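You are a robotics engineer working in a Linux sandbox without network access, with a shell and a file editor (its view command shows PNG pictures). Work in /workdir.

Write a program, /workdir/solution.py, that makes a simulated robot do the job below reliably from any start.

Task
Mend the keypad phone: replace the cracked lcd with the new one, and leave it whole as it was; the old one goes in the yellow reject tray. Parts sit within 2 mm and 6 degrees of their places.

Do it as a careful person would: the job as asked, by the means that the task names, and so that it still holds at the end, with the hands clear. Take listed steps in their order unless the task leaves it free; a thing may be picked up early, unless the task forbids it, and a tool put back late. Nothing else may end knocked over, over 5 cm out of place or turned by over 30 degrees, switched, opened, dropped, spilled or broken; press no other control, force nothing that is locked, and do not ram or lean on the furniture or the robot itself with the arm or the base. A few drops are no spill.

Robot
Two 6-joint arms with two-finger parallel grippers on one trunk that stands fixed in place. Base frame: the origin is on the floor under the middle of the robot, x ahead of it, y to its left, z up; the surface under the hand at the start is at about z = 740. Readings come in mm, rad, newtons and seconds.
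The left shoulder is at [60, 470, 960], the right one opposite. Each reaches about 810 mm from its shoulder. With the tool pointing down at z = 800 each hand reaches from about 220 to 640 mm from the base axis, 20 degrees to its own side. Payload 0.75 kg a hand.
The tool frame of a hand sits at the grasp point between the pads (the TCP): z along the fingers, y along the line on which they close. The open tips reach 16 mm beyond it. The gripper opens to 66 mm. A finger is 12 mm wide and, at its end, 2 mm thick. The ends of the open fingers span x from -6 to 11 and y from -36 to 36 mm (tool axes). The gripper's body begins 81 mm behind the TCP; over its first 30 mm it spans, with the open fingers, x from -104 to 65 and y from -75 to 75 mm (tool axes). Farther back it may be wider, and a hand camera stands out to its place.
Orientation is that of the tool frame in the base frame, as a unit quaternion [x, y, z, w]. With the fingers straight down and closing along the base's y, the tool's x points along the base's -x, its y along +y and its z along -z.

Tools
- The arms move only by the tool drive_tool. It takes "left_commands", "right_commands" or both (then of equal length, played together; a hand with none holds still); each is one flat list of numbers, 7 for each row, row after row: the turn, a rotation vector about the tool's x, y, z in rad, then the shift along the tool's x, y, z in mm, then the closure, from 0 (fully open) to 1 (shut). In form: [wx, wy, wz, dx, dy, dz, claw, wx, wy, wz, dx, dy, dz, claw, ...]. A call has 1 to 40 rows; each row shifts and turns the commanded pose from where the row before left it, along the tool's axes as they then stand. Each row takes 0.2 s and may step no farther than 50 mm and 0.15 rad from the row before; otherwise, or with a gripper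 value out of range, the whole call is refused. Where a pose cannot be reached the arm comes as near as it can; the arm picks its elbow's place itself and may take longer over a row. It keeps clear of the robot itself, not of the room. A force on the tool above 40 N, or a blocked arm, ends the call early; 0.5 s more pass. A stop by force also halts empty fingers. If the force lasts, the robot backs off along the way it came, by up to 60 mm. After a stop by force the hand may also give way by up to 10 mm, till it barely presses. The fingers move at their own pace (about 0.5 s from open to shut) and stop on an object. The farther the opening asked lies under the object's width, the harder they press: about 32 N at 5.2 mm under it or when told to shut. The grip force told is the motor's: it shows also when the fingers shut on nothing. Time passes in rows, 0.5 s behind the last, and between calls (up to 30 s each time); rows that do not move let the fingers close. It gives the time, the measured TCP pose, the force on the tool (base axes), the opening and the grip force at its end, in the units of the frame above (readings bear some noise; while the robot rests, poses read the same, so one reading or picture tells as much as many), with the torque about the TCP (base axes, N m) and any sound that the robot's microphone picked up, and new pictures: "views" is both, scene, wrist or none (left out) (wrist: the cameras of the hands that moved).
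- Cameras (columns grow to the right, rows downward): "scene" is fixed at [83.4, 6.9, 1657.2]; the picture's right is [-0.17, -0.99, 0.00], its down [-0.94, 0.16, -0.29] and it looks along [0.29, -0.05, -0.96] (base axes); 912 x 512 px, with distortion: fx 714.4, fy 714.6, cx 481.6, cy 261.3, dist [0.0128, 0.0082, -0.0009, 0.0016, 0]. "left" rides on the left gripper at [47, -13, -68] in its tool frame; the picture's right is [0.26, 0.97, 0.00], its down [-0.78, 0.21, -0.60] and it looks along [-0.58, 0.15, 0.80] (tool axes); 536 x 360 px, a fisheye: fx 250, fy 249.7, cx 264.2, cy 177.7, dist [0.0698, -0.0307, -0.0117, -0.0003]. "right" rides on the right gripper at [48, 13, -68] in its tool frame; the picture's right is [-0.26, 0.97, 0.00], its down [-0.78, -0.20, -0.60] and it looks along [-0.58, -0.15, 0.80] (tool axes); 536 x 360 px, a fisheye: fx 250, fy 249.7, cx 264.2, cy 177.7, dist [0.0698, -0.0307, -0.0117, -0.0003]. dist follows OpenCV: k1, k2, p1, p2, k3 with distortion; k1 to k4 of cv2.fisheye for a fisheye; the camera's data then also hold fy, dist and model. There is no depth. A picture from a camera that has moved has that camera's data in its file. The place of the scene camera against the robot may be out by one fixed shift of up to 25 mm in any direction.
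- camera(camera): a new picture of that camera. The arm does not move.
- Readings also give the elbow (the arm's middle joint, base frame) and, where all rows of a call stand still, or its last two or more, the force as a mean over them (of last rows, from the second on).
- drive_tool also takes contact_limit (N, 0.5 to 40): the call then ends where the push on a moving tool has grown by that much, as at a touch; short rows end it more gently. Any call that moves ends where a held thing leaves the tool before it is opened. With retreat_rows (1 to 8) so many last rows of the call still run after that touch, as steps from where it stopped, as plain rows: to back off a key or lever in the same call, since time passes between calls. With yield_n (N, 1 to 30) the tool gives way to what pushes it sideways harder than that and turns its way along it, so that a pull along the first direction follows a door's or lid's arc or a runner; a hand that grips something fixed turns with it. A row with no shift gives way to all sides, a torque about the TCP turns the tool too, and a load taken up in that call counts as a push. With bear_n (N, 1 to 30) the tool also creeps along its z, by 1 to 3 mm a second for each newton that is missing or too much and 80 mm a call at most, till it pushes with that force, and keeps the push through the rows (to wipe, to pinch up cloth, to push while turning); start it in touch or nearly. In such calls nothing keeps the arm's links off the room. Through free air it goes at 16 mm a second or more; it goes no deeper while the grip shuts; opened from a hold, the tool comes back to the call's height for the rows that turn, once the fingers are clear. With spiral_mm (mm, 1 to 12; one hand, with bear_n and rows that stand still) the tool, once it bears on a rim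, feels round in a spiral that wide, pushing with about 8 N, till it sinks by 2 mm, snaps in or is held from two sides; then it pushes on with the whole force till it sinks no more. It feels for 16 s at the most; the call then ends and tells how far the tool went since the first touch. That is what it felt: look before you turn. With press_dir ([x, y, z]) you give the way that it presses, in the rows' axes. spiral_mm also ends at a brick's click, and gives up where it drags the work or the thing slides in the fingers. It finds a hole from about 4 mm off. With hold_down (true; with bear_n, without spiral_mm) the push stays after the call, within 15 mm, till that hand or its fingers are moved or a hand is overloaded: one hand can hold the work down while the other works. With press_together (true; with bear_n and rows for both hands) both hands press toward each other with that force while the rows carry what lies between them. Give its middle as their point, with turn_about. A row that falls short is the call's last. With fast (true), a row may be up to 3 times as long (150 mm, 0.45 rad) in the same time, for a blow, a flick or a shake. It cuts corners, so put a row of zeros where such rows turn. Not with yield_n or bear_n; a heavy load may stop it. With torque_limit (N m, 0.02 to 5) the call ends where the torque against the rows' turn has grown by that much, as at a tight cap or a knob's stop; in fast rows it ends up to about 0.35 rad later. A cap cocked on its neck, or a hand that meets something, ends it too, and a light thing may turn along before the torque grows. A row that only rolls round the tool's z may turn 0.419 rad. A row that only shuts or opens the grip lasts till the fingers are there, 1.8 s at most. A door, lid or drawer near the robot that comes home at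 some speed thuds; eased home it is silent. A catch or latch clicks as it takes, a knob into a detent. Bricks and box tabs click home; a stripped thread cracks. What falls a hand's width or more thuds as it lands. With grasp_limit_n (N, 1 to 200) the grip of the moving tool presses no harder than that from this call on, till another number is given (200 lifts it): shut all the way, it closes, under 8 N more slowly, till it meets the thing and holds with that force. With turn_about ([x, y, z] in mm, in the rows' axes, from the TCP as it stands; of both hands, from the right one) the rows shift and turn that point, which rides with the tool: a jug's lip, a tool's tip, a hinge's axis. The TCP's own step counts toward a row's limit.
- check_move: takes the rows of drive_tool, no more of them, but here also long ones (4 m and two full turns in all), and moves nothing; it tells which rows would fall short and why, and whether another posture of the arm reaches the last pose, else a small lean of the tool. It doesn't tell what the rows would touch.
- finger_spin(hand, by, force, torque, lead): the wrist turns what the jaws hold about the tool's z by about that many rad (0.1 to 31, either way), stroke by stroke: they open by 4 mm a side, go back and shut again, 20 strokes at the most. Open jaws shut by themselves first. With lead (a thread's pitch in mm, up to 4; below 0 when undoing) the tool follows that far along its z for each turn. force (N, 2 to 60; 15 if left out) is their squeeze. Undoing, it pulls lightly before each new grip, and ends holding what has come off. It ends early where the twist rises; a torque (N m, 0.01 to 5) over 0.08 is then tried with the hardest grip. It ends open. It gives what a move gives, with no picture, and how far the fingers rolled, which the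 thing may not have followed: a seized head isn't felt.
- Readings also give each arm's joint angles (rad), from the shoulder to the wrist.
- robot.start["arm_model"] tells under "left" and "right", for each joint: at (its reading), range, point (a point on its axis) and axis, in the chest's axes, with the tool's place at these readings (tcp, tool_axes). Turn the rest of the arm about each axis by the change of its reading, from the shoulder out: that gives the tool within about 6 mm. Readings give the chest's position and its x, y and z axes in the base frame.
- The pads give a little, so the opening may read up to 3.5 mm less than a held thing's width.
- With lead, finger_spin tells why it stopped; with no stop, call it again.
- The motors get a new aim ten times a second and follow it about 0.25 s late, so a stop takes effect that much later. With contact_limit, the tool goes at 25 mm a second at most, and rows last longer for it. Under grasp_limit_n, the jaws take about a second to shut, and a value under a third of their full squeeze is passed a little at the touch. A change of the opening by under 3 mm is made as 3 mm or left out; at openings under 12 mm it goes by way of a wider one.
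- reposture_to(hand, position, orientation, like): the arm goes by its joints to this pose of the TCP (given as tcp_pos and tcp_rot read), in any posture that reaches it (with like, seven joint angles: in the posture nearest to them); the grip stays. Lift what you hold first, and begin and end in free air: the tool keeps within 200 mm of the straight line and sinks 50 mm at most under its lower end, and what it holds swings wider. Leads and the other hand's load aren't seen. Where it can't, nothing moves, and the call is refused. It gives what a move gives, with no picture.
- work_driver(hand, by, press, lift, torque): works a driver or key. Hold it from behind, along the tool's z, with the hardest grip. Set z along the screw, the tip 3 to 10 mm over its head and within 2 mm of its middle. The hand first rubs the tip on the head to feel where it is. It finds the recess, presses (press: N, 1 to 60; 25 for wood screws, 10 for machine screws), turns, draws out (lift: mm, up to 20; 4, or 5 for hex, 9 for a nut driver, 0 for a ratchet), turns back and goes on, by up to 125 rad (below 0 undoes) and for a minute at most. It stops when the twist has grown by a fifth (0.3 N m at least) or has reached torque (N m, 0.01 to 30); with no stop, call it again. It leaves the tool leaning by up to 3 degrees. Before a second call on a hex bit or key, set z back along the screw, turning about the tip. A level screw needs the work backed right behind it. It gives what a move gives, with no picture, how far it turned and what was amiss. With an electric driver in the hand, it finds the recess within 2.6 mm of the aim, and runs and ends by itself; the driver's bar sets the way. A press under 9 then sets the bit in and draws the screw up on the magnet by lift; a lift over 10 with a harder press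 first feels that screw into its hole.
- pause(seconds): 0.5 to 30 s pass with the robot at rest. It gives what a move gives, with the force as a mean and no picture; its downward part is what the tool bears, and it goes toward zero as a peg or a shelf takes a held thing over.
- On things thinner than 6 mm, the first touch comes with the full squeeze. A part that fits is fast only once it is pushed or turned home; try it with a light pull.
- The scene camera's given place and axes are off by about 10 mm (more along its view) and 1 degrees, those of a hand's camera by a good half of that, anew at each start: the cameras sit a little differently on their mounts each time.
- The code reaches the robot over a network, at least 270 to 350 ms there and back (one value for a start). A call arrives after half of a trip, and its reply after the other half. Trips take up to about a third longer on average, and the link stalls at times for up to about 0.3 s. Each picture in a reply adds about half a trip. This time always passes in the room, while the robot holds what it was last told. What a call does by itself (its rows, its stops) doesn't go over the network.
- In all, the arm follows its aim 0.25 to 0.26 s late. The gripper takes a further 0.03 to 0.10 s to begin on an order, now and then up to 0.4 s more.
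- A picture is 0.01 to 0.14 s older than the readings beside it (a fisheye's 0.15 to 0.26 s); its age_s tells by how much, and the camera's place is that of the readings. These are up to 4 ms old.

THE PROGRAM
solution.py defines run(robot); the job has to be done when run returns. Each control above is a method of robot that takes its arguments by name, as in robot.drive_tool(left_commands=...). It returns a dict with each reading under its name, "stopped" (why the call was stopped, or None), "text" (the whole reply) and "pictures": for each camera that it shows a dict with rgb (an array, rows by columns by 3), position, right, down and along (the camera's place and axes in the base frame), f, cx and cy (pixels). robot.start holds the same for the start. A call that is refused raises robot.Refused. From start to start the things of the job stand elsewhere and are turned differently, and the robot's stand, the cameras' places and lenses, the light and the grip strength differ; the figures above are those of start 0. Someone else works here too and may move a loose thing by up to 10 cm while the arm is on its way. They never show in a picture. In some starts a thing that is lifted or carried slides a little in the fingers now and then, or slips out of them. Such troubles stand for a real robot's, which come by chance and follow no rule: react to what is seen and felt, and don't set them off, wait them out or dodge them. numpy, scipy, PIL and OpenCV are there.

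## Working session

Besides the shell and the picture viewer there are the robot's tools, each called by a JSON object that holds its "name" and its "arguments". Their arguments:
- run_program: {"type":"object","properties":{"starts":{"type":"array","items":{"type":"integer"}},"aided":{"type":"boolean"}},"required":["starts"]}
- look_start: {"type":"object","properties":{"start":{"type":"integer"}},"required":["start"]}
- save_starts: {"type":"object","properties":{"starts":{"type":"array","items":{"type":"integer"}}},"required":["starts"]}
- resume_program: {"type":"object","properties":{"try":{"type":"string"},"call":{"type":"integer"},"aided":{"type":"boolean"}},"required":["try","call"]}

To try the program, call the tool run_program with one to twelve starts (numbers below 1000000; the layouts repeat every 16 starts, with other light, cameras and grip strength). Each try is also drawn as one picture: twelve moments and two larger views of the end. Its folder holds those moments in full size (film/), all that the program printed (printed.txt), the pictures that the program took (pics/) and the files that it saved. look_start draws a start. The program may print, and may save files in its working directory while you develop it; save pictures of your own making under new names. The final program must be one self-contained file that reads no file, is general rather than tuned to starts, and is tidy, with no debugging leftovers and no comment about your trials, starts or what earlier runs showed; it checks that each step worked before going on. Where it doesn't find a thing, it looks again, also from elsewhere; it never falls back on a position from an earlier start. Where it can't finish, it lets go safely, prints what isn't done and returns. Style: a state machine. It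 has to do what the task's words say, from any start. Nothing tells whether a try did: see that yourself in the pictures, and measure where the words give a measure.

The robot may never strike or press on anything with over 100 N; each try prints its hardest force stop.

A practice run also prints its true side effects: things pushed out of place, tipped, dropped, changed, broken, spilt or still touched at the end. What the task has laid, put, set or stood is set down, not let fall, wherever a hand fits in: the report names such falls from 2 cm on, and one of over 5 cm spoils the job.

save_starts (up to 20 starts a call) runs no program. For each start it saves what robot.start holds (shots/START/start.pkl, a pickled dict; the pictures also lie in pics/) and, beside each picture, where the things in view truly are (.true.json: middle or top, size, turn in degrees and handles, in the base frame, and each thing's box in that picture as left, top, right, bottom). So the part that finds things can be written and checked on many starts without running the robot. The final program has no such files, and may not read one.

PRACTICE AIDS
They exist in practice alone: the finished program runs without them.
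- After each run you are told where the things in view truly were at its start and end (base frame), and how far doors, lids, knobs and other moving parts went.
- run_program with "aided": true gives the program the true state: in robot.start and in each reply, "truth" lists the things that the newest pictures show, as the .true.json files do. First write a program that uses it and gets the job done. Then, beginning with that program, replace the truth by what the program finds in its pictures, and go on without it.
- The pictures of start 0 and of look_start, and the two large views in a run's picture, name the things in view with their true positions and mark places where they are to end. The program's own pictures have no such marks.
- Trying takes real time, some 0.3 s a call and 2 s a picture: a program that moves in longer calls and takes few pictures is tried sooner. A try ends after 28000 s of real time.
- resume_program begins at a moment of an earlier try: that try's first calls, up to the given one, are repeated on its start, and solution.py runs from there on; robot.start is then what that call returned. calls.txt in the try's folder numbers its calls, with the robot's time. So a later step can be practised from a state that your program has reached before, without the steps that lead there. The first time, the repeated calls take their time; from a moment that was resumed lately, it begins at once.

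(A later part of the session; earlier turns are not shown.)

```bash
cd /workdir && ls && wc -l src/*.py dev/trace.py && cat mk.sh && cat src/a_geo.py src/b_pic.py
```

```text
__pycache__
dev
mk.sh
pics
runs
shots
solution.py
src
src_v1
src_v2
src_v3
src_v4
start0
tools_ov.py
   96 src/a_geo.py
   91 src/b_pic.py
  175 src/c_fit.py
  174 src/d_models.py
  282 src/e_hand.py
  447 src/f_job.py
  102 dev/trace.py
 1367 total
#!/bin/bash
# ./mk.sh            traced build;  ./mk.sh final   plain build;  ./mk.sh <state.pkl>   traced build that resumes
cd /workdir; cat src/[a-z]_*.py > dev/lib.py
if [ "$1" = final ]; then cp dev/lib.py solution.py; else cat dev/lib.py dev/trace.py > solution.py; [ -n "$1" ] && echo "RESUME='$1'" >> solution.py; fi
python3 -m py_compile solution.py
import re
from collections import Counter
from contextlib import suppress
from enum import Enum

import cv2
import numpy as np
from scipy.spatial.transform import Rotation

# ---------------------------------------------------------------- rigid poses

UP = np.array([0.0, 0.0, 1.0])


def pose(rot=None, pos=(0.0, 0.0, 0.0)):
    out = np.eye(4)
    if rot is not None:
        out[:3, :3] = rot
    out[:3, 3] = pos
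    return out


def shift(x=0.0, y=0.0, z=0.0):
    return pose(pos=(x, y, z))


def turn(axis, degrees):
    return pose(Rotation.from_euler(axis, degrees, degrees=True).as_matrix())


def inverse(t):
    return pose(t[:3, :3].T, -t[:3, :3].T @ t[:3, 3])


def apply(t, points):
    return np.asarray(points, float) @ t[:3, :3].T + t[:3, 3]


def from_twist(v):
    """The pose with rotation vector v[:3] and position v[3:]."""
    return pose(Rotation.from_rotvec(v[:3]).as_matrix(), v[3:])


def to_twist(t):
    return np.r_[Rotation.from_matrix(t[:3, :3]).as_rotvec(), t[:3, 3]]


def gap(goal, now):
    """Turn and shift from one pose to another, in base axes."""
    return np.r_[Rotation.from_matrix(goal[:3, :3] @ now[:3, :3].T).as_rotvec(),
                 goal[:3, 3] - now[:3, 3]]


def moved(t, v):
    """A pose after a turn about its own origin and a shift, in base axes."""
    return pose(Rotation.from_rotvec(v[:3]).as_matrix() @ t[:3, :3], t[:3, 3] + v[3:])


def raised(t, height):
    return shift(z=height) @ t


def yaw_of(t):
    return np.degrees(np.arctan2(t[1, 0], t[0, 0]))


def lean_of(t):
    """Degrees between a pose's z and the z of the frame it is given in."""
    return np.degrees(np.arccos(np.clip(t[2, 2], -1.0, 1.0)))


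def lying(x, y, z, yaw):
    return shift(x, y, z) @ turn('z', yaw)


def with_height(t, z):
    return raised(t, z - t[2, 3])


def apart(a, b):
    """The level distance between two poses."""
    return np.hypot(*(a[:2, 3] - b[:2, 3]))


def wrapped(degrees):
    return (degrees + 180.0) % 360.0 - 180.0


def grid(xs, ys, z=0.0):
    return np.stack(np.meshgrid(xs, ys, z), -1).reshape(-1, 3)


def unit(v):
    return v / (np.linalg.norm(v, axis=-1, keepdims=True) + 1e-12)


# ------------------------------------------------------------------- pictures

class Picture:
    """A picture with its lens, and the camera's pose in the base frame."""

    def __init__(self, data, camera=None):
        self.rgb = cv2.GaussianBlur(np.asarray(data['rgb'], np.float32), (0, 0), 0.6)
        self.focal = np.array([data['f'], data.get('fy', data['f'])], float)
        self.centre = np.array([data['cx'], data['cy']], float)
        self.dist = np.r_[np.asarray(data.get('dist', []), float), np.zeros(5)]
        self.fisheye = data.get('model') == 'fisheye'
        if camera is None:
            u, _, v = np.linalg.svd(np.array([data['right'], data['down'], data['along']], float).T)
            camera = pose(u @ v, data['position'])
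        self.camera = camera
        height, width = self.rgb.shape[:2]
        self.clear = np.zeros((height, width), np.uint8)
        self.clear[3:-3, 3:-3] = 1
        if self.fisheye:
            v, u = np.ogrid[:height, :width]
            self.clear[np.hypot(u - self.centre[0], v - self.centre[1]) > 1.02 * self.focal[0]] = 0

    def pixels(self, points):
        """Pixels of points given in the camera's frame."""
        p, k = np.asarray(points, float), self.dist
        if self.fisheye:
            r = np.hypot(p[..., 0], p[..., 1]) + 1e-9
            t = np.minimum(np.arctan2(r, p[..., 2]), 1.35)
            t2 = t * t
            xy = p[..., :2] * (t * (1 + t2 * (k[0] + t2 * (k[1] + t2 * (k[2] + t2 * k[3])))) / r)[..., None]
        else:
            depth = np.maximum(p[..., 2], 1.0)
            a, b = np.clip(p[..., 0] / depth, -2, 2), np.clip(p[..., 1] / depth, -2, 2)
            r2 = a * a + b * b
            s = 1 + r2 * (k[0] + r2 * (k[1] + r2 * k[4]))
            xy = np.stack([a * s + 2 * k[2] * a * b + k[3] * (r2 + 2 * a * a),
                           b * s + k[2] * (r2 + 2 * b * b) + 2 * k[3] * a * b], -1)
        return xy * self.focal + self.centre

    def project(self, points):
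        """Pixels of points given in the base frame."""
        return self.pixels(apply(inverse(self.camera), points))

    def hide(self, points, margin=3):
        """Mark the convex hull of these base-frame points as hiding what lies behind."""
        points = np.asarray(points, float)
        between = [(1 - a) * points[:, None] + a * points[None] for a in (0.0, 0.25, 0.5)]
        hull = cv2.convexHull(np.round(self.project(np.reshape(between, (-1, 3)))).astype(np.int32))
        cv2.fillConvexPoly(self.clear, hull, 0)
        cv2.polylines(self.clear, [hull], True, 0, 2 * margin + 1)

    def is_clear(self, uv):
        height, width = self.clear.shape
        u = np.clip(np.round(uv[..., 0]).astype(int), 0, width - 1)
        v = np.clip(np.round(uv[..., 1]).astype(int), 0, height - 1)
        return self.clear[v, u] > 0

    def colours(self, points):
        """The colours seen at base-frame points, and which of them are in view."""
        uv = self.project(points)
        return sample(self.rgb, uv), self.is_clear(uv)


def sample(image, uv):
    """Bilinear samples of an image at an array of pixels of any shape."""
    flat = uv.reshape(-1, 2).astype(np.float32)
    count = len(flat)
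    flat = np.vstack([flat, np.zeros((-count % 512, 2), np.float32)]).reshape(-1, 512, 2)
    out = cv2.remap(image, flat[..., 0], flat[..., 1], cv2.INTER_LINEAR, borderMode=cv2.BORDER_REPLICATE)
    return out.reshape((-1,) + image.shape[2:])[:count].reshape(uv.shape[:-1] + image.shape[2:])


def find_edges(image, uv, normal, tint, reach):
    """Along each normal: the offset and height of the steepest fall of the tinted value."""
    steps = np.arange(-reach - 1.5, reach + 1.51, 0.5)
    side = normal[:, ::-1] * [1, -1]
    line = uv[:, None] + steps[None, :, None] * normal[:, None]
    colours = sum(sample(image, line + a * side[:, None]) for a in (-1, 0, 1)) / 3
    profile = np.einsum('nkc,nc->nk', colours, tint)
    fall = (profile[:, :-4] - profile[:, 4:] + profile[:, 1:-3] - profile[:, 3:-1]) / 1.5
    steps = steps[2:-2]
    peak = np.zeros(fall.shape, bool)
    peak[:, 1:-1] = (fall[:, 1:-1] >= fall[:, :-2]) & (fall[:, 1:-1] >= fall[:, 2:])
    merit = np.where(peak, np.sqrt(np.maximum(fall, 0)) * np.exp(-0.5 * (steps / reach) ** 2), 0)
    at = np.clip(merit.argmax(1), 1, len(steps) - 2)
    rows = np.arange(len(uv))
    a, b, c = fall[rows, at - 1], fall[rows, at], fall[rows, at + 1]
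    offset = steps[at] + 0.5 * np.clip(0.5 * (a - c) / np.minimum(a - 2 * b + c, -1e-6), -1, 1)
    return offset, np.where(peak[rows, at], b, 0)
```

```bash
cd /workdir && cat src/c_fit.py src/d_models.py
```

```text
# --------------------------------------------------------------- edge models

class Edges:
    """Points on a thing's edges, each with its direction, its outward side and the colour step there.

    drop is the height of a wall of the same colour under the edge: where the
    camera sees that wall, the step lies at the wall's foot. With a drop of NaN
    the wall's look is unknown, and the edge is left out there.
    """

    FIELDS = ('point', 'along', 'out', 'tint', 'drop')

    def __init__(self, point, along, out, tint, drop):
        self.point, self.along, self.out, self.tint, self.drop = point, along, out, tint, drop

    def __add__(self, other):
        return Edges(*(np.concatenate([getattr(self, f), getattr(other, f)]) for f in self.FIELDS))

    def __len__(self):
        return len(self.point)

    def only(self, keep):
        return Edges(*(getattr(self, f)[keep] for f in self.FIELDS))

    def seen_from(self, in_camera):
        """The edges as they show to a camera in whose frame the thing has this pose."""
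        facing = ((inverse(in_camera)[:3, 3] - self.point) * self.out).sum(1) > 0
        point = self.point - np.outer(np.where(facing, self.drop, 0.0), UP)
        return Edges(point, self.along, self.out, self.tint, self.drop).only(np.isfinite(point[:, 2]))

    def outline(self, picture, in_camera):
        """The points' pixels, and their outward normals in the picture."""
        uv, ahead, outside = picture.pixels(apply(in_camera, np.array(
            [self.point, self.point + 0.3 * self.along, self.point + 0.3 * self.out])))
        normal = unit(ahead - uv)[:, ::-1] * [1, -1]
        return uv, normal * np.where(((outside - uv) * normal).sum(1) < 0, -1, 1)[:, None]


def segment(a, b, out, tint, drop=0.0, spacing=2.0):
    a, b = np.array(a, float), np.array(b, float)
    count = max(2, int(round(np.linalg.norm(b - a) / spacing)) + 1)
    rows = np.ones((count, 1))
    return Edges(np.linspace(a, b, count), rows * unit(b - a), rows * np.array(out, float),
                 rows * np.array(tint, float), np.full(count, float(drop)))


def rectangle(x0, x1, half, z, tint, drop=0.0, corner=1.5, hole=False, y=0.0, sides='xXyY', spacing=2.0):
    """The edges of a level rectangle whose inside (for a hole: outside) has the tint."""
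    s = -1.0 if hole else 1.0
    y0, y1 = y - half, y + half
    lines = {'x': ((x0, y0 + corner, z), (x0, y1 - corner, z), (-s, 0, 0)),
             'X': ((x1, y0 + corner, z), (x1, y1 - corner, z), (s, 0, 0)),
             'y': ((x0 + corner, y0, z), (x1 - corner, y0, z), (0, -s, 0)),
             'Y': ((x0 + corner, y1, z), (x1 - corner, y1, z), (0, s, 0))}
    parts = [segment(*lines[side], tint, drop, spacing) for side in sides]
    return sum(parts[1:], parts[0])


class Fit:
    """A fitted pose, with the number of edge points in view and of those that agree."""

    def __init__(self, t, in_view, count):
        self.pose, self.in_view, self.count = t, in_view, count
        self.share = count / max(in_view, 1)
        self.merit, self.sound = count, False


EDGE_MIN = 10.0


def refine(views, start, sigma, reaches=(6, 4, 2.5, 2), prior=None):
    """Fit one pose to the edges in (picture, edges) views.

    sigma holds the prior's spread: degrees about, and mm along, the thing's axes.
    """
    prior = start if prior is None else prior
    stiff = 1.0 / np.r_[np.radians(sigma[:3]), sigma[3:]]
    nudges = np.diag([1e-4] * 3 + [1e-2] * 3)
    nudged = [from_twist(v) for v in nudges]
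    t = start
    for reach in reaches:
        found = []
        for picture, model in views:
            to_camera = inverse(picture.camera)
            edges = model.seen_from(to_camera @ t)
            uv, normal = edges.outline(picture, to_camera @ t)
            offset, height = find_edges(picture.rgb, uv, normal, edges.tint, reach)
            goal = uv + offset[:, None] * normal
            clear = picture.is_clear(uv) & picture.is_clear(goal)
            found.append((picture, to_camera, edges.point[clear], goal[clear], normal[clear], height[clear]))
        height = np.concatenate([f[5] for f in found])
        trust = np.clip(height / (2.5 * EDGE_MIN), 0, 1) * (height > EDGE_MIN)

        def misses(at):
            return np.concatenate([((pic.pixels(apply(cam @ at, p)) - q) * n).sum(1)
                                   for pic, cam, p, q, n, _ in found])

        for scale in (0.6, 0.4, 0.25, 0.25):
            miss = misses(t)
            slope = np.array([misses(t @ n) - miss for n in nudged]).T / nudges.diagonal()
            weight = trust / (1 + (miss / (scale * max(reach, 2))) ** 2) ** 2 / 0.6 ** 2
            normal_matrix = slope.T @ (slope * weight[:, None]) + np.diag(stiff ** 2)
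            pull = slope.T @ (weight * miss) + stiff ** 2 * to_twist(inverse(prior) @ t)
            t = t @ from_twist(-np.linalg.solve(normal_matrix, pull))
    return Fit(t, len(height), int(((np.abs(misses(t)) < 0.8) & (height > EDGE_MIN)).sum()))


def best_guesses(picture, edges, guesses, keep=3, blur=1.5):
    """The poses, of many, at which the edges best meet the picture's colour steps."""
    image = cv2.GaussianBlur(picture.rgb, (0, 0), blur)
    guesses = inverse(picture.camera) @ np.asarray(guesses)
    edges = edges.seen_from(guesses[len(guesses) // 2]).only(slice(None, None, max(1, len(edges) // 80)))
    scores = []
    for chunk in np.array_split(guesses, 1 + len(guesses) // 1000):
        uv, outside = (picture.pixels(p @ chunk[:, :3, :3].transpose(0, 2, 1) + chunk[:, None, :3, 3])
                       for p in (edges.point, edges.point + 0.3 * edges.out))
        step = unit(outside - uv) * 1.3 * blur
        fall = ((sample(image, uv - step) - sample(image, uv + step)) * edges.tint).sum(-1)
        scores.append((np.tanh(np.maximum(fall, -3.0) / 30.0) * picture.is_clear(uv)).sum(1))
    best = []
    for i in np.argsort(-np.concatenate(scores))[:300]:
        if all(np.abs(apply(guesses[i], edges.point) - apply(b, edges.point)).max() > 3.0 for b in best):
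            best.append(guesses[i])
            if len(best) == keep:
                break
    return [picture.camera @ b for b in best]


def spread_around(t, xy, step, yaws=(0.0,), depths=(0.0,), way=UP):
    """A grid of poses round t, in its own axes; the depths count along a way."""
    line = np.arange(-np.ceil(xy / step), np.ceil(xy / step) + 0.5) * step
    offsets = (grid(line, line)[:, None] + np.outer(depths, way)).reshape(-1, 3)
    out = np.tile(np.array([turn('z', yaw) for yaw in yaws])[:, None], (1, len(offsets), 1, 1))
    out[:, :, :3, 3] = offsets
    return t @ out.reshape(-1, 4, 4)


class Model:
    """How a thing looks: its edges, the share of them that has to show, and its marks.

    A mark is (points, other points, tint, least): each of the points shows more
    of the tint than three quarters of what its partner shows, by at least so much.
    """

    def __init__(self, edges, least_share, marks=()):
        self.edges, self.least_share, self.marks = edges, least_share, marks

    def judged(self, picture, fit):
        faults, in_view = 0, 0
        for points, partners, tint, least in self.marks:
            (here, seen), (there, seen_too) = (picture.colours(apply(fit.pose, p)) for p in (points, partners))
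            faults += (((here - 0.75 * there) @ tint < least) & seen & seen_too).sum()
            in_view += (seen & seen_too).sum()
        fit.merit = fit.count - 3 * faults
        fit.sound = (fit.share > self.least_share and fit.count > 0.3 * len(self.edges)
                     and faults <= 0.2 * in_view)
        return fit

    def locate(self, picture, guess, xy, yaw=4.0, depth=0.0, sigma=(3, 3, 6, 10, 10, 6)):
        """Search round a guess for the thing, and fit it; the guess wins unless another fit is clearly better."""
        eye = apply(inverse(guess), picture.camera[:3, 3])
        distance = np.linalg.norm(eye)
        pixel = distance / picture.focal[0]
        blur = np.clip(0.7 / pixel, 0.6, 1.5)
        step = max(1.0, 2.0 * blur * pixel)
        size = np.linalg.norm(self.edges.point[:, :2], axis=1).max()
        yaws = np.linspace(-yaw, yaw, 1 + 2 * int(np.ceil(np.radians(yaw) * size / (1.5 * step))))
        depths = np.linspace(-depth, depth, 1 + 2 * int(np.ceil(depth * size / distance / (1.5 * step))))
        reaches = np.clip(np.array([2.4, 1.6, 1.0, 0.8]) / pixel, 1.5, 6.0)
        guesses = spread_around(guess, xy, step, yaws, depths, unit(eye))
        fits = [self.judged(picture, refine([(picture, self.edges)], start, np.array(sigma, float), reaches, guess))
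                for start in [guess] + best_guesses(picture, self.edges, guesses, blur=blur)]
        return max(fits, key=lambda fit: fit.merit + (0.05 * fit.count if fit is fits[0] else 0.0))


# ---------------------------------------------------- the things, and finding them
# Each thing's frame lies in the middle of its top, with x toward the phone's keypad end.

TABLE = 740.0
BRIGHT = np.array([0.33, 0.34, 0.33])
RED = np.array([1.0, -1.0, 0.0])
GREEN = np.array([-1.0, 1.0, 0.0])
ORANGE = np.array([0.8, 0.0, -0.8])
YELLOW = np.array([0.4, 0.4, -0.8])
PALE = np.array([0.5, 0.25, 0.25])
LEVEL = [np.eye(4)]
LEANING = LEVEL + [turn('x', a) for a in (-55.0, -30.0, 30.0, 55.0)] + [turn('y', a) for a in (-45.0, -22.0, 22.0, 45.0)]


def fascia_model():
    return Model(rectangle(-57.0, 57.0, 25.0, 0.0, RED, drop=6.2, corner=10.0)
                 + rectangle(-46.5, -7.5, 18.2, 0.0, RED, drop=0.45, hole=True)
                 + rectangle(3.65, 49.25, 18.2, 0.0, RED, drop=0.45, hole=True), 0.6)


def mat_model():
    """Twelve dark keys, and a row with a green, a grey and a red one."""
    def key(row, column, tint):
        x, y = 8.6 * (row - 2), 11.5 * (column - 1)
        return rectangle(x - 3.85, x + 3.85, 5.3, 0.0, tint, corner=1.2, y=y, spacing=2.7)

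    grey, side = grid([-18.7, -15.7], [-2.5, 0.0, 2.5]), np.array([0.0, 11.5, 0.0])
    return Model(sum((key(row, column, -BRIGHT) for row in range(1, 5) for column in range(3)),
                     key(0, 0, 1.5 * GREEN) + key(0, 2, RED)), 0.42,
                 [(grey - side, grey, GREEN, 8.0), (grey + side, grey, RED, 12.0)])


def lcd_model():
    """A glass in a pale frame, with an orange tab at one end."""
    edges = (rectangle(-22.0, 22.0, 18.0, 0.0, PALE, drop=np.nan, sides='xyY')
             + segment((22.0, -16.5, 0), (22.0, -9.5, 0), (1, 0, 0), PALE, np.nan)
             + segment((22.0, 9.5, 0), (22.0, 16.5, 0), (1, 0, 0), PALE, np.nan)
             + segment((22.0, -6.0, 0), (22.0, 6.0, 0), (1, 0, 0), -ORANGE, np.nan)
             + rectangle(-20.5, 20.5, 16.5, 0.0, BRIGHT, hole=True)
             + rectangle(25.0, 36.0, 8.0, -3.6, ORANGE, sides='XyY', spacing=1.3))
    frame = rectangle(-20.6, 20.6, 16.6, 0.0, BRIGHT, corner=4.0, spacing=6.0)
    tab = grid([30.0, 31.5, 33.0], [-4.5, -1.5, 1.5, 4.5], -3.6)
    return Model(edges, 0.55, [(frame.point, frame.point - 4.5 * frame.out, BRIGHT, 0.0),
                               (tab, tab - (15.0, 0.0, -3.6), ORANGE, 15.0)])


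def tray_model():
    return Model(rectangle(-55.0, 55.0, 45.0, 0.0, YELLOW, drop=22.0, corner=11.0, spacing=3.0), 0.6)


class Patch:
    """A plainly coloured piece of a thing: its hues, its area in mm2 and its place on the thing."""

    def __init__(self, hues, saturation, area, place):
        self.hues, self.saturation, self.area, self.place = hues, saturation, area, place

    def blobs(self, picture, centre, radius, pitch=1.25):
        """Middles of such pieces in the level square round a base-frame point, the nearest first."""
        line = np.arange(-radius, radius, pitch)
        points = np.stack(np.meshgrid(centre[0] + line, centre[1] + line, centre[2]), -1)[:, :, 0]
        colours, in_view = picture.colours(points)
        hue, saturation, value = cv2.split(cv2.cvtColor(colours, cv2.COLOR_RGB2HSV))
        mask = (in_view & (value > 50) & (saturation > self.saturation)
                & ((hue - self.hues[0]) % 360 < self.hues[1] - self.hues[0]))
        _, _, stats, middles = cv2.connectedComponentsWithStats(mask.astype(np.uint8))
        fitting = np.abs(np.log(stats[1:, cv2.CC_STAT_AREA] * pitch ** 2 / self.area) + 0.3) < 1.0
        middles = middles[1:][fitting] * pitch - radius
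        return [centre + np.r_[m, 0.0] for m in sorted(middles, key=np.linalg.norm)]


class Surface:
    """The table as one picture shows it: its usual tone and brightness."""

    AREA = grid(np.arange(200.0, 480.0, 6.0), np.arange(-350.0, 350.0, 6.0), TABLE)

    def __init__(self, picture):
        self.picture = picture
        tone, light = self.looks(self.AREA)
        counts, bins = np.histogram(tone, np.arange(-0.1, 0.25, 0.005))
        self.tone = bins[np.convolve(counts, np.ones(7), 'same').argmax()] + 0.0025
        self.light = np.median(np.r_[light[np.abs(tone - self.tone) < 0.02], 0.0])

    def looks(self, points):
        """How much bluer than red, and how bright, those of the points are that are in view."""
        colours, in_view = self.picture.colours(points)
        colours = colours[in_view]
        return (colours[:, 2] - colours[:, 0]) / (colours.sum(1) + 30.0), colours.sum(1)

    def covered(self, points):
        """How many of the points show something other than the table."""
        return int((np.abs(self.looks(points)[0] - self.tone) > 0.04).sum())

    def is_paper(self, points):
        tone, light = self.looks(points)
        return ((np.abs(tone - self.tone + 0.1) < 0.06) & (light > 0.9 * self.light)).sum() > 0.35 * len(tone)


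class Thing:
    """Something that the cameras can find: its looks, its size and where it was last seen.

    top is the height at which it is looked for, and footprint what it takes up of the table.
    """

    def __init__(self, name, model, patches, size, top, footprint=None):
        self.name, self.model, self.patches, self.top = name, model, patches, top
        self.length, self.width, self.height = size
        self.footprint = footprint or size[:2]
        self.pose = None

    def rim(self, margin=0.0):
        """Points round the thing's top, in its own frame."""
        x, y = self.length / 2 + margin, self.width / 2 + margin
        return rectangle(-x, x, y, 0.0, BRIGHT, corner=0.0, spacing=8.0).point

    def hull(self):
        return grid([-self.length / 2, self.length / 2], [-self.width / 2, self.width / 2], [0.0, -self.height])

    def fit_at(self, picture, patch, blob, leans):
        """The best fit of the thing, turned any way and with one of these leans, with a patch of it at a point."""
        slack = 2.0 + 0.05 * np.sqrt(patch.area)
        ray = picture.camera[:3, 3] - blob
        distance = np.linalg.norm(ray)

        def best_from(starts):
            return max((self.model.locate(picture, start, slack, 4.0, 0.06 * distance, (8, 8, 10, 20, 20, 20))
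                        for start in starts), key=lambda fit: fit.merit)

        depths = np.linspace(-10.0, 30.0, 1 + int(2500.0 / distance) // 4) if len(leans) > 1 else [0.0]
        turns = spread_around(shift(*blob), slack, slack / 2, np.arange(0.0, 360.0, 4.0), depths, unit(ray))
        blur = np.clip(1.2 * picture.focal[0] / distance, 0.8, 3.0)
        fit = best_from(start for lean in leans for start in best_guesses(
            picture, self.model.edges, turns @ lean @ shift(*-np.array(patch.place)), 1 + 2 // len(leans), blur))
        return best_from([fit.pose, fit.pose @ turn('z', 180.0)])

    def search(self, picture, centre, radius, leans=LEVEL):
        """The sound fits within a square round a point."""
        fits = [self.fit_at(picture, patch, blob, leans) for patch in self.patches
                for blob in patch.blobs(picture, np.asarray(centre, float), radius)[:10 if leans is LEVEL else 2]]
        return [fit for fit in fits if fit.sound]


class Part(Thing):
    """A part of the phone, which is grasped across its width, between two depths under its top.

    snaps tells whether it clicks home, and push is the most that it is pressed with. seat is its
    pose in the phone as read in the grasp that will put it there, so that the arm's errors cancel.
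    """

    def __init__(self, name, model, patches, size, top, spread, depths, push, snaps, footprint=None):
        super().__init__(name, model, patches, size, top, footprint)
        self.spread, self.depths, self.push, self.snaps = spread, depths, push, snaps
        self.seat = self.grasp = None

    def room(self):
        """Points that cover what the part and the open fingers need of the table."""
        x, y, reach = self.length / 2 + 14.0, self.width / 2 + 6.0, self.spread / 2 + 16.0
        return np.r_[grid(np.linspace(-x, x, 13), np.linspace(-y, y, 7), -self.height),
                     grid([-20.0, -10.0, 0.0, 10.0, 20.0], [-reach, reach], -self.height)]


def new_things():
    """The fascia, the key mat, the cracked LCD, the new LCD (which lies on a board) and the tray."""
    lcd = dict(model=lcd_model(), patches=[Patch((10, 38), 0.28, 200.0, (28.5, 0.0, 0.0))], size=(44.0, 36.0, 5.5),
               spread=48.0, depths=(1.5, 2.9), push=24.0, snaps=True)
    keys = [Patch((85, 170), 0.25, 80.0, (-17.2, -11.5, 0.0)), Patch((-18, 12), 0.3, 80.0, (-17.2, 11.5, 0.0))]
    return (Part('fascia', fascia_model(), [Patch((-18, 16), 0.28, 2600.0, (-2.0, 0.0, 0.0))], (114.0, 50.0, 7.0),
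                 TABLE + 34.0, spread=60.0, depths=(3.8, 5.8), push=34.0, snaps=True),
            Part('key mat', mat_model(), keys, (48.0, 35.0, 7.2),
                 TABLE + 35.0, spread=48.0, depths=(1.9, 3.8), push=7.0, snaps=False),
            Part('cracked LCD', top=TABLE + 32.5, footprint=(72.0, 36.0), **lcd),
            Part('new LCD', top=TABLE + 17.0, footprint=(90.0, 75.0), **lcd),
            Thing('tray', tray_model(), [Patch((36, 65), 0.45, 10500.0, (0.0, 0.0, 0.0))], (110.0, 90.0, 22.0),
                  TABLE + 22.0))
```

```bash
cd /workdir && cat src/e_hand.py
```

```text
# ------------------------------------------------------------------ the hands

FULL_OPENING = 66.0
TIP = np.array([3.6, 0.0, 16.0])          # middle of the fingers' ends, tool frame
TIP_WIDTH = 10.0
WRIST = np.array([0.0, 0.0, -200.0, 1.0])  # where the wrist's axes meet, tool frame
DOWN = pose(np.diag([-1.0, 1.0, -1.0]))
PALM = np.array([0.0, 0.0, -110.0, 1.0])   # middle of the gripper's body, tool frame
NEAREST = 256.0                           # any nearer, and the gripper's body meets the trunk
REACH, MOST_ROLL = 582.0, 150.0           # mm from shoulder to wrist; degrees that the hand turns either way
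JOINTS = [0, 1, 3, 4, 5, 6]
ROW_MM, ROW_RAD = 30.0, 0.12
MOST_CALLS = 1500
SHOULDER_PLAY = 0.030                     # rad of command that friction takes when the shoulder turns round


def finger_edges(opening):
    """The outline of the two fingers' ends, as the hand's camera sees it (tool frame)."""
    parts = []
    for s in (-1.0, 1.0):
        y = s * opening / 2
        for a, b, out in (((8.91, y + s * 3.1, 13.83), (14.61, y + s * 14.8, -14.07), (1, s, 0)),
                          ((-2.0, y + s * 0.15, 13.83), (-11.92, y + s * 2.86, -14.07), (-1, -s, 0)),
                          ((6.53, y - s * 0.05, 15.94), (0.7, y - s * 0.05, 15.98), (0, -s, 0))):
            parts.append(segment(a, b, unit(np.array(out, float)), -BRIGHT, spacing=2.3 if out[0] else 1.0))
    return sum(parts[1:], parts[0])


def finger_hulls(opening):
    """Convex pieces that cover the fingers (tool frame)."""
    tip = [(8.5, 0, 16), (8.5, 2.3, 16), (-1.3, 0, 16), (-1.3, 2.3, 16)]
    middle = [(17, 0, -25), (17, 19.5, -25), (-16, 3, -25), (-16, 19.5, -25)]
    knuckle = [(24, 0, -36), (24, 24, -36), (26, 0, -46), (26, 26, -46), (20, 0, -65), (20, 30, -65),
               (-28, 4, -60), (-28, 30, -60)]
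    return [(np.array(piece, float) + (0, opening / 2, 0)) * (1, s, 1)
            for s in (-1, 1) for piece in (tip + middle, middle + knuckle)]


class Stuck(Exception):
    """A step did not work, and the job can't go on."""


class Mishap(Exception):
    """A step did not work, and is worth starting again."""


class Hand:
    """One arm: its readings, its commanded pose, and moves that allow for the joints' friction."""

    def __init__(self, robot, side):
        self.robot, self.side = robot, side
        self.model = robot.start['arm_model'][side]
        self.chest = pose(np.array(robot.start['chest axes'], float).T, robot.start['chest position'])
        self.shoulder = apply(self.chest, self.model['point'][1])
        self.heard = []
        self.part = self.hold = self.grasp = None
        self.take(robot.start)
        self.command = self.pose.copy()
        self.calls = 0
        self.adrift = False
        self.trail, self.weight, self.deeper = np.zeros(6), 2.5, 0.0
        self.claw = 1.0 - min(self.opening / FULL_OPENING, 1.0)
        self.mount = inverse(self.pose) @ Picture(robot.start['pictures'][side]).camera

    def take(self, reply):
        key = self.side + '_'
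        self.reply = reply
        self.heard += re.findall('heard:(.*)', reply['text'])
        self.pose = pose(Rotation.from_quat(reply[key + 'tcp_rot']).as_matrix(), reply[key + 'tcp_pos'])
        self.angles = np.array(reply[key + 'joint angles'], float)[JOINTS]
        self.opening = reply[key + 'opening']
        self.grip = reply[key + 'finger_force']
        self.wrench = np.r_[reply[key + 'ft_torque'], reply[key + 'contact_force']]

    def kinematics(self, angles):
        """The tool's pose and Jacobian at these joint angles."""
        t, axes, points = self.chest, [], []
        for j, angle in zip(JOINTS, angles):
            axis, point = unit(np.array(self.model['axis'][j], float)), np.array(self.model['point'][j], float)
            axes.append(t[:3, :3] @ axis)
            points.append(apply(t, point))
            rot = Rotation.from_rotvec(axis * (angle - self.model['at'][j])).as_matrix()
            t = t @ pose(rot, point - rot @ point)
        tool = t @ pose(Rotation.from_matrix(np.array(self.model['tool_axes'], float).T).as_matrix(),
                        self.model['tcp'])
        return tool, np.vstack([np.transpose(axes), np.cross(axes, tool[:3, 3] - np.array(points)).T])

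    def strain(self, tools):
        """For one or many tool poses: how far the arm is stretched (mm), and how far the hand is rolled (degrees)."""
        arm = (tools @ WRIST)[..., :3] - self.shoulder
        facing = np.arctan2(-tools[..., 0, 1], tools[..., 1, 1])
        return np.linalg.norm(arm, axis=-1), wrapped(np.degrees(facing - np.arctan2(arm[..., 1], arm[..., 0])))

    def leaned(self, tool):
        """A pose, leaned toward the shoulder as far as the arm needs to reach it."""
        for _ in range(40):
            if self.strain(tool)[0] <= REACH:
                return tool
            axis = unit(np.cross(tool[:3, 2], tool[:3, 3] - self.shoulder))
            tool = moved(tool, np.r_[0.015 * axis, 0.0, 0.0, 0.0])
        raise Mishap('the %s arm does not reach there' % self.side)

    def drive(self, goals, still=0, speed=ROW_MM, **options):
        """Lead the commanded pose through these poses, then stand for some rows."""
        rows, at = [], self.command
        for goal in goals:
            step = gap(goal, at)
            count = int(max(1, np.ceil(np.linalg.norm(step[3:]) / speed), np.ceil(np.linalg.norm(step[:3]) / ROW_RAD)))
            for _ in range(count):
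                ahead = moved(at, step / count)
                rows.append(list(to_twist(inverse(at) @ ahead)) + [self.claw])
                at = ahead
        rows += [[0.0] * 6 + [self.claw]] * still
        self.calls += 1
        if len(rows) > 120 or self.calls > MOST_CALLS:
            raise Stuck('the %s arm has moved more than the job should take' % self.side)
        self.command = at
        for first in range(0, len(rows), 40):
            flat = [float(v) for row in rows[first:first + 40] for v in row]
            self.take(self.robot.drive_tool(**{self.side + '_commands': flat}, **options))
            if self.reply['stopped'] or 'out of reach' in self.reply['text']:
                self.command, self.adrift = self.pose.copy(), True
                break
        if self.part and self.opening < self.part.width - 6.0:
            part, self.part = self.part, None
            part.pose = with_height(self.pose @ self.hold, TABLE + part.height)
            raise Mishap('the %s slipped out of the fingers' % part.name)
        if self.adrift:
            raise Mishap('the %s arm was stopped on its way' % self.side)

    def anchor(self):
        """In free air: make the commanded pose known again, after a call that was cut short."""
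        self.command, self.adrift = self.pose.copy(), False
        with suppress(self.robot.Refused):
            self.take(self.robot.reposture_to(
                hand=self.side, position=self.pose[:3, 3].tolist(),
                orientation=Rotation.from_matrix(self.pose[:3, :3]).as_quat().tolist(),
                like=[float(a) for a in self.reply[self.side + '_joint angles']]))

    def set_opening(self, width, **options):
        self.claw = float(np.clip(1.0 - width / FULL_OPENING, 0.0, 1.0))
        self.drive([], still=5, **options)

    def travel(self, *goals):
        """A long move. It ends some millimetres off, and up to 15 mm low unless it ends downward."""
        self.drive([moved(goal, self.trail) for goal in goals], still=1)

    def fly(self, goal, floor):
        """Go to a pose or above it, no lower than a floor, round by the robot's side of the table."""
        start, end = (self.leaned(with_height(t, max(t[2, 3], floor))) for t in (self.pose, goal))
        way = [start, end] if self.pose[2, 3] < floor - 5.0 else [end]
        if apart(start, end) > 60.0 or np.linalg.norm(gap(end, start)[:3]) > 1.0:
            near, far = sorted((start, end), key=lambda t: t[0, 3])
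            corner = shift(x=max(near[0, 3], NEAREST + 20.0) - far[0, 3]) @ far
            roll = (self.strain(start)[1] + self.strain(end)[1]) / 2 - self.strain(corner)[1]
            if abs(roll) > 45.0:
                corner = moved(corner, np.r_[np.radians(roll) * UP, 0.0, 0.0, 0.0])
            way.insert(-1, self.leaned(corner))
        self.travel(*way)

    def land(self, goal):
        """Come down on a pose from above, and note how the arm trails and feels when it sinks freely."""
        aim = moved(goal, self.trail)
        self.drive([raised(aim, 24.0), raised(aim, 12.0), aim], still=1)
        self.trail, self.weight = gap(self.command, self.pose), self.wrench[5]

    def sink(self, goal, margin=0.6):
        """Creep down to a pose's height, steering toward it; False where something is in the way."""
        for _ in range(20):
            miss = gap(goal, self.pose)
            left, off = -miss[5], np.hypot(miss[3], miss[4])
            if left < margin:
                return True
            step = 0.6 * miss
            step[:3] -= np.clip(step[:3], -0.003, 0.003)
            step[3:5] *= max(1.0 - 0.3 / (off + 1e-6), 0.0)
            step[5] = -np.clip(0.4 * left, 0.7, 5.0)
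            self.drive([moved(self.command, step)], still=1)
            if self.load() > 4.5:
                return False
        return False

    def steer(self, goal, gain, slack, rise):
        """One small step: up or down by so much, and sideways toward a pose that is more than the slack away."""
        miss = gap(goal, self.pose)
        off = np.hypot(*miss[3:5])
        sideways = unit(miss[3:5]) * np.clip(gain * (off - slack), 0.0, 1.2)
        self.drive([moved(self.command, np.r_[miss[:3] * (0.3, 0.3, 0.7), sideways, rise])], still=1)

    def load(self):
        """How hard something holds the hand up (N)."""
        return self.wrench[5] - self.weight

    def touch_down(self, most):
        """Go on down till something bears the hand; tell whether it did within so many mm."""
        lowest = self.pose[2, 3] - most
        for _ in range(int(most) + 8):
            if self.load() > 5.0:
                return True
            if self.pose[2, 3] < lowest:
                break
            self.drive([raised(self.command, -1.5)], still=1)
        return False

    def slackened(self, share):
        """The command that holds the hand where it is, with this share of the shoulder's friction turned round."""
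        jacobian = self.kinematics(self.angles)[1]
        return moved(self.pose, self.trail + jacobian[:, 1] * share * SHOULDER_PLAY * np.sign(jacobian[5, 1]))

    def ease(self):
        """Stop pressing on things."""
        self.drive([self.slackened(0.4)], still=1)

    def lift(self, height, speed=8.0):
        """Straight up. The shoulder has to turn round first, or the wrist would swing the fingers aside."""
        start = self.slackened(1.0)
        self.drive([start, raised(start, height)], still=1, speed=speed)

    def let_go(self):
        """Open without dragging the part, and rise off it."""
        part, self.part = self.part, None
        part.pose = self.pose @ self.hold
        self.ease()
        self.set_opening(min(part.width + 11.0, FULL_OPENING))
        self.lift(20.0)

    def has_heard(self, sound):
        return any(sound in line for line in self.heard)

    def look(self):
        self.drive([], still=1, views='wrist')
        return Picture(self.reply['pictures'][self.side], self.pose @ self.mount)

    def masked(self, picture):
        """The hand's newest picture, without its fingers and what they hold."""
        for hull in finger_hulls(self.opening):
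            picture.hide(apply(self.pose, hull))
        if self.part:
            picture.hide(apply(self.pose @ self.hold, self.part.hull()))
            picture.hide(apply(self.pose @ self.hold, self.part.model.edges.point[::4]))
        return picture

    def calibrate(self):
        """Find how the camera sits on the hand, from the outline of the fingers."""
        views = []
        for width in (42.0, FULL_OPENING):
            self.set_opening(width)
            self.drive([], still=1, views='wrist')
            views.append((Picture(self.reply['pictures'][self.side], np.eye(4)), finger_edges(self.opening)))
        fit = fit_mount(views, self.mount)
        self.mount = inverse(fit.pose)
        return fit


def fit_mount(views, given):
    """The tool's pose in the camera's frame."""
    guess = inverse(given)
    starts = best_guesses(*views[-1], spread_around(np.eye(4), 17.0, 1.0, depths=np.arange(-28, 29, 4.0)) @ guess)
    fits = [refine(views, s, np.array([0.5, 0.5, 0.5, 20, 20, 20]), prior=guess) for s in starts]
    return max(fits, key=lambda fit: fit.count)


class Grasp:
    """A way to hold things across their width: with which hand, which way round, and how far leaning."""

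    def __init__(self, hand, flip, tilt):
        self.hand, self.tilt = hand, tilt
        self.tool = turn('z', flip) @ DOWN @ turn('y', tilt) @ shift(*-TIP)

    def on(self, place, depth=0.0):
        """The tool's pose with the fingers' lowest corners so far under the top of a thing at this place."""
        return place @ shift(z=TIP_WIDTH / 2 * abs(np.sin(np.radians(self.tilt))) - depth) @ self.tool

    def cost(self, places, margin=10.0):
        """How awkward the grasp is at one or many places; infinite where the arm does not reach."""
        tools = np.asarray(places) @ self.tool
        stretch, roll = self.hand.strain(tools)
        cost = abs(self.tilt) + np.abs(roll) / 8.0 + np.interp(stretch, (500.0, 568.0, 668.0), (0.0, 7.0, 67.0))
        return np.where((stretch < REACH - margin) & (np.abs(roll) < MOST_ROLL - margin)
                        & ((tools @ PALM)[..., 0] > NEAREST + margin), cost, np.inf)
```

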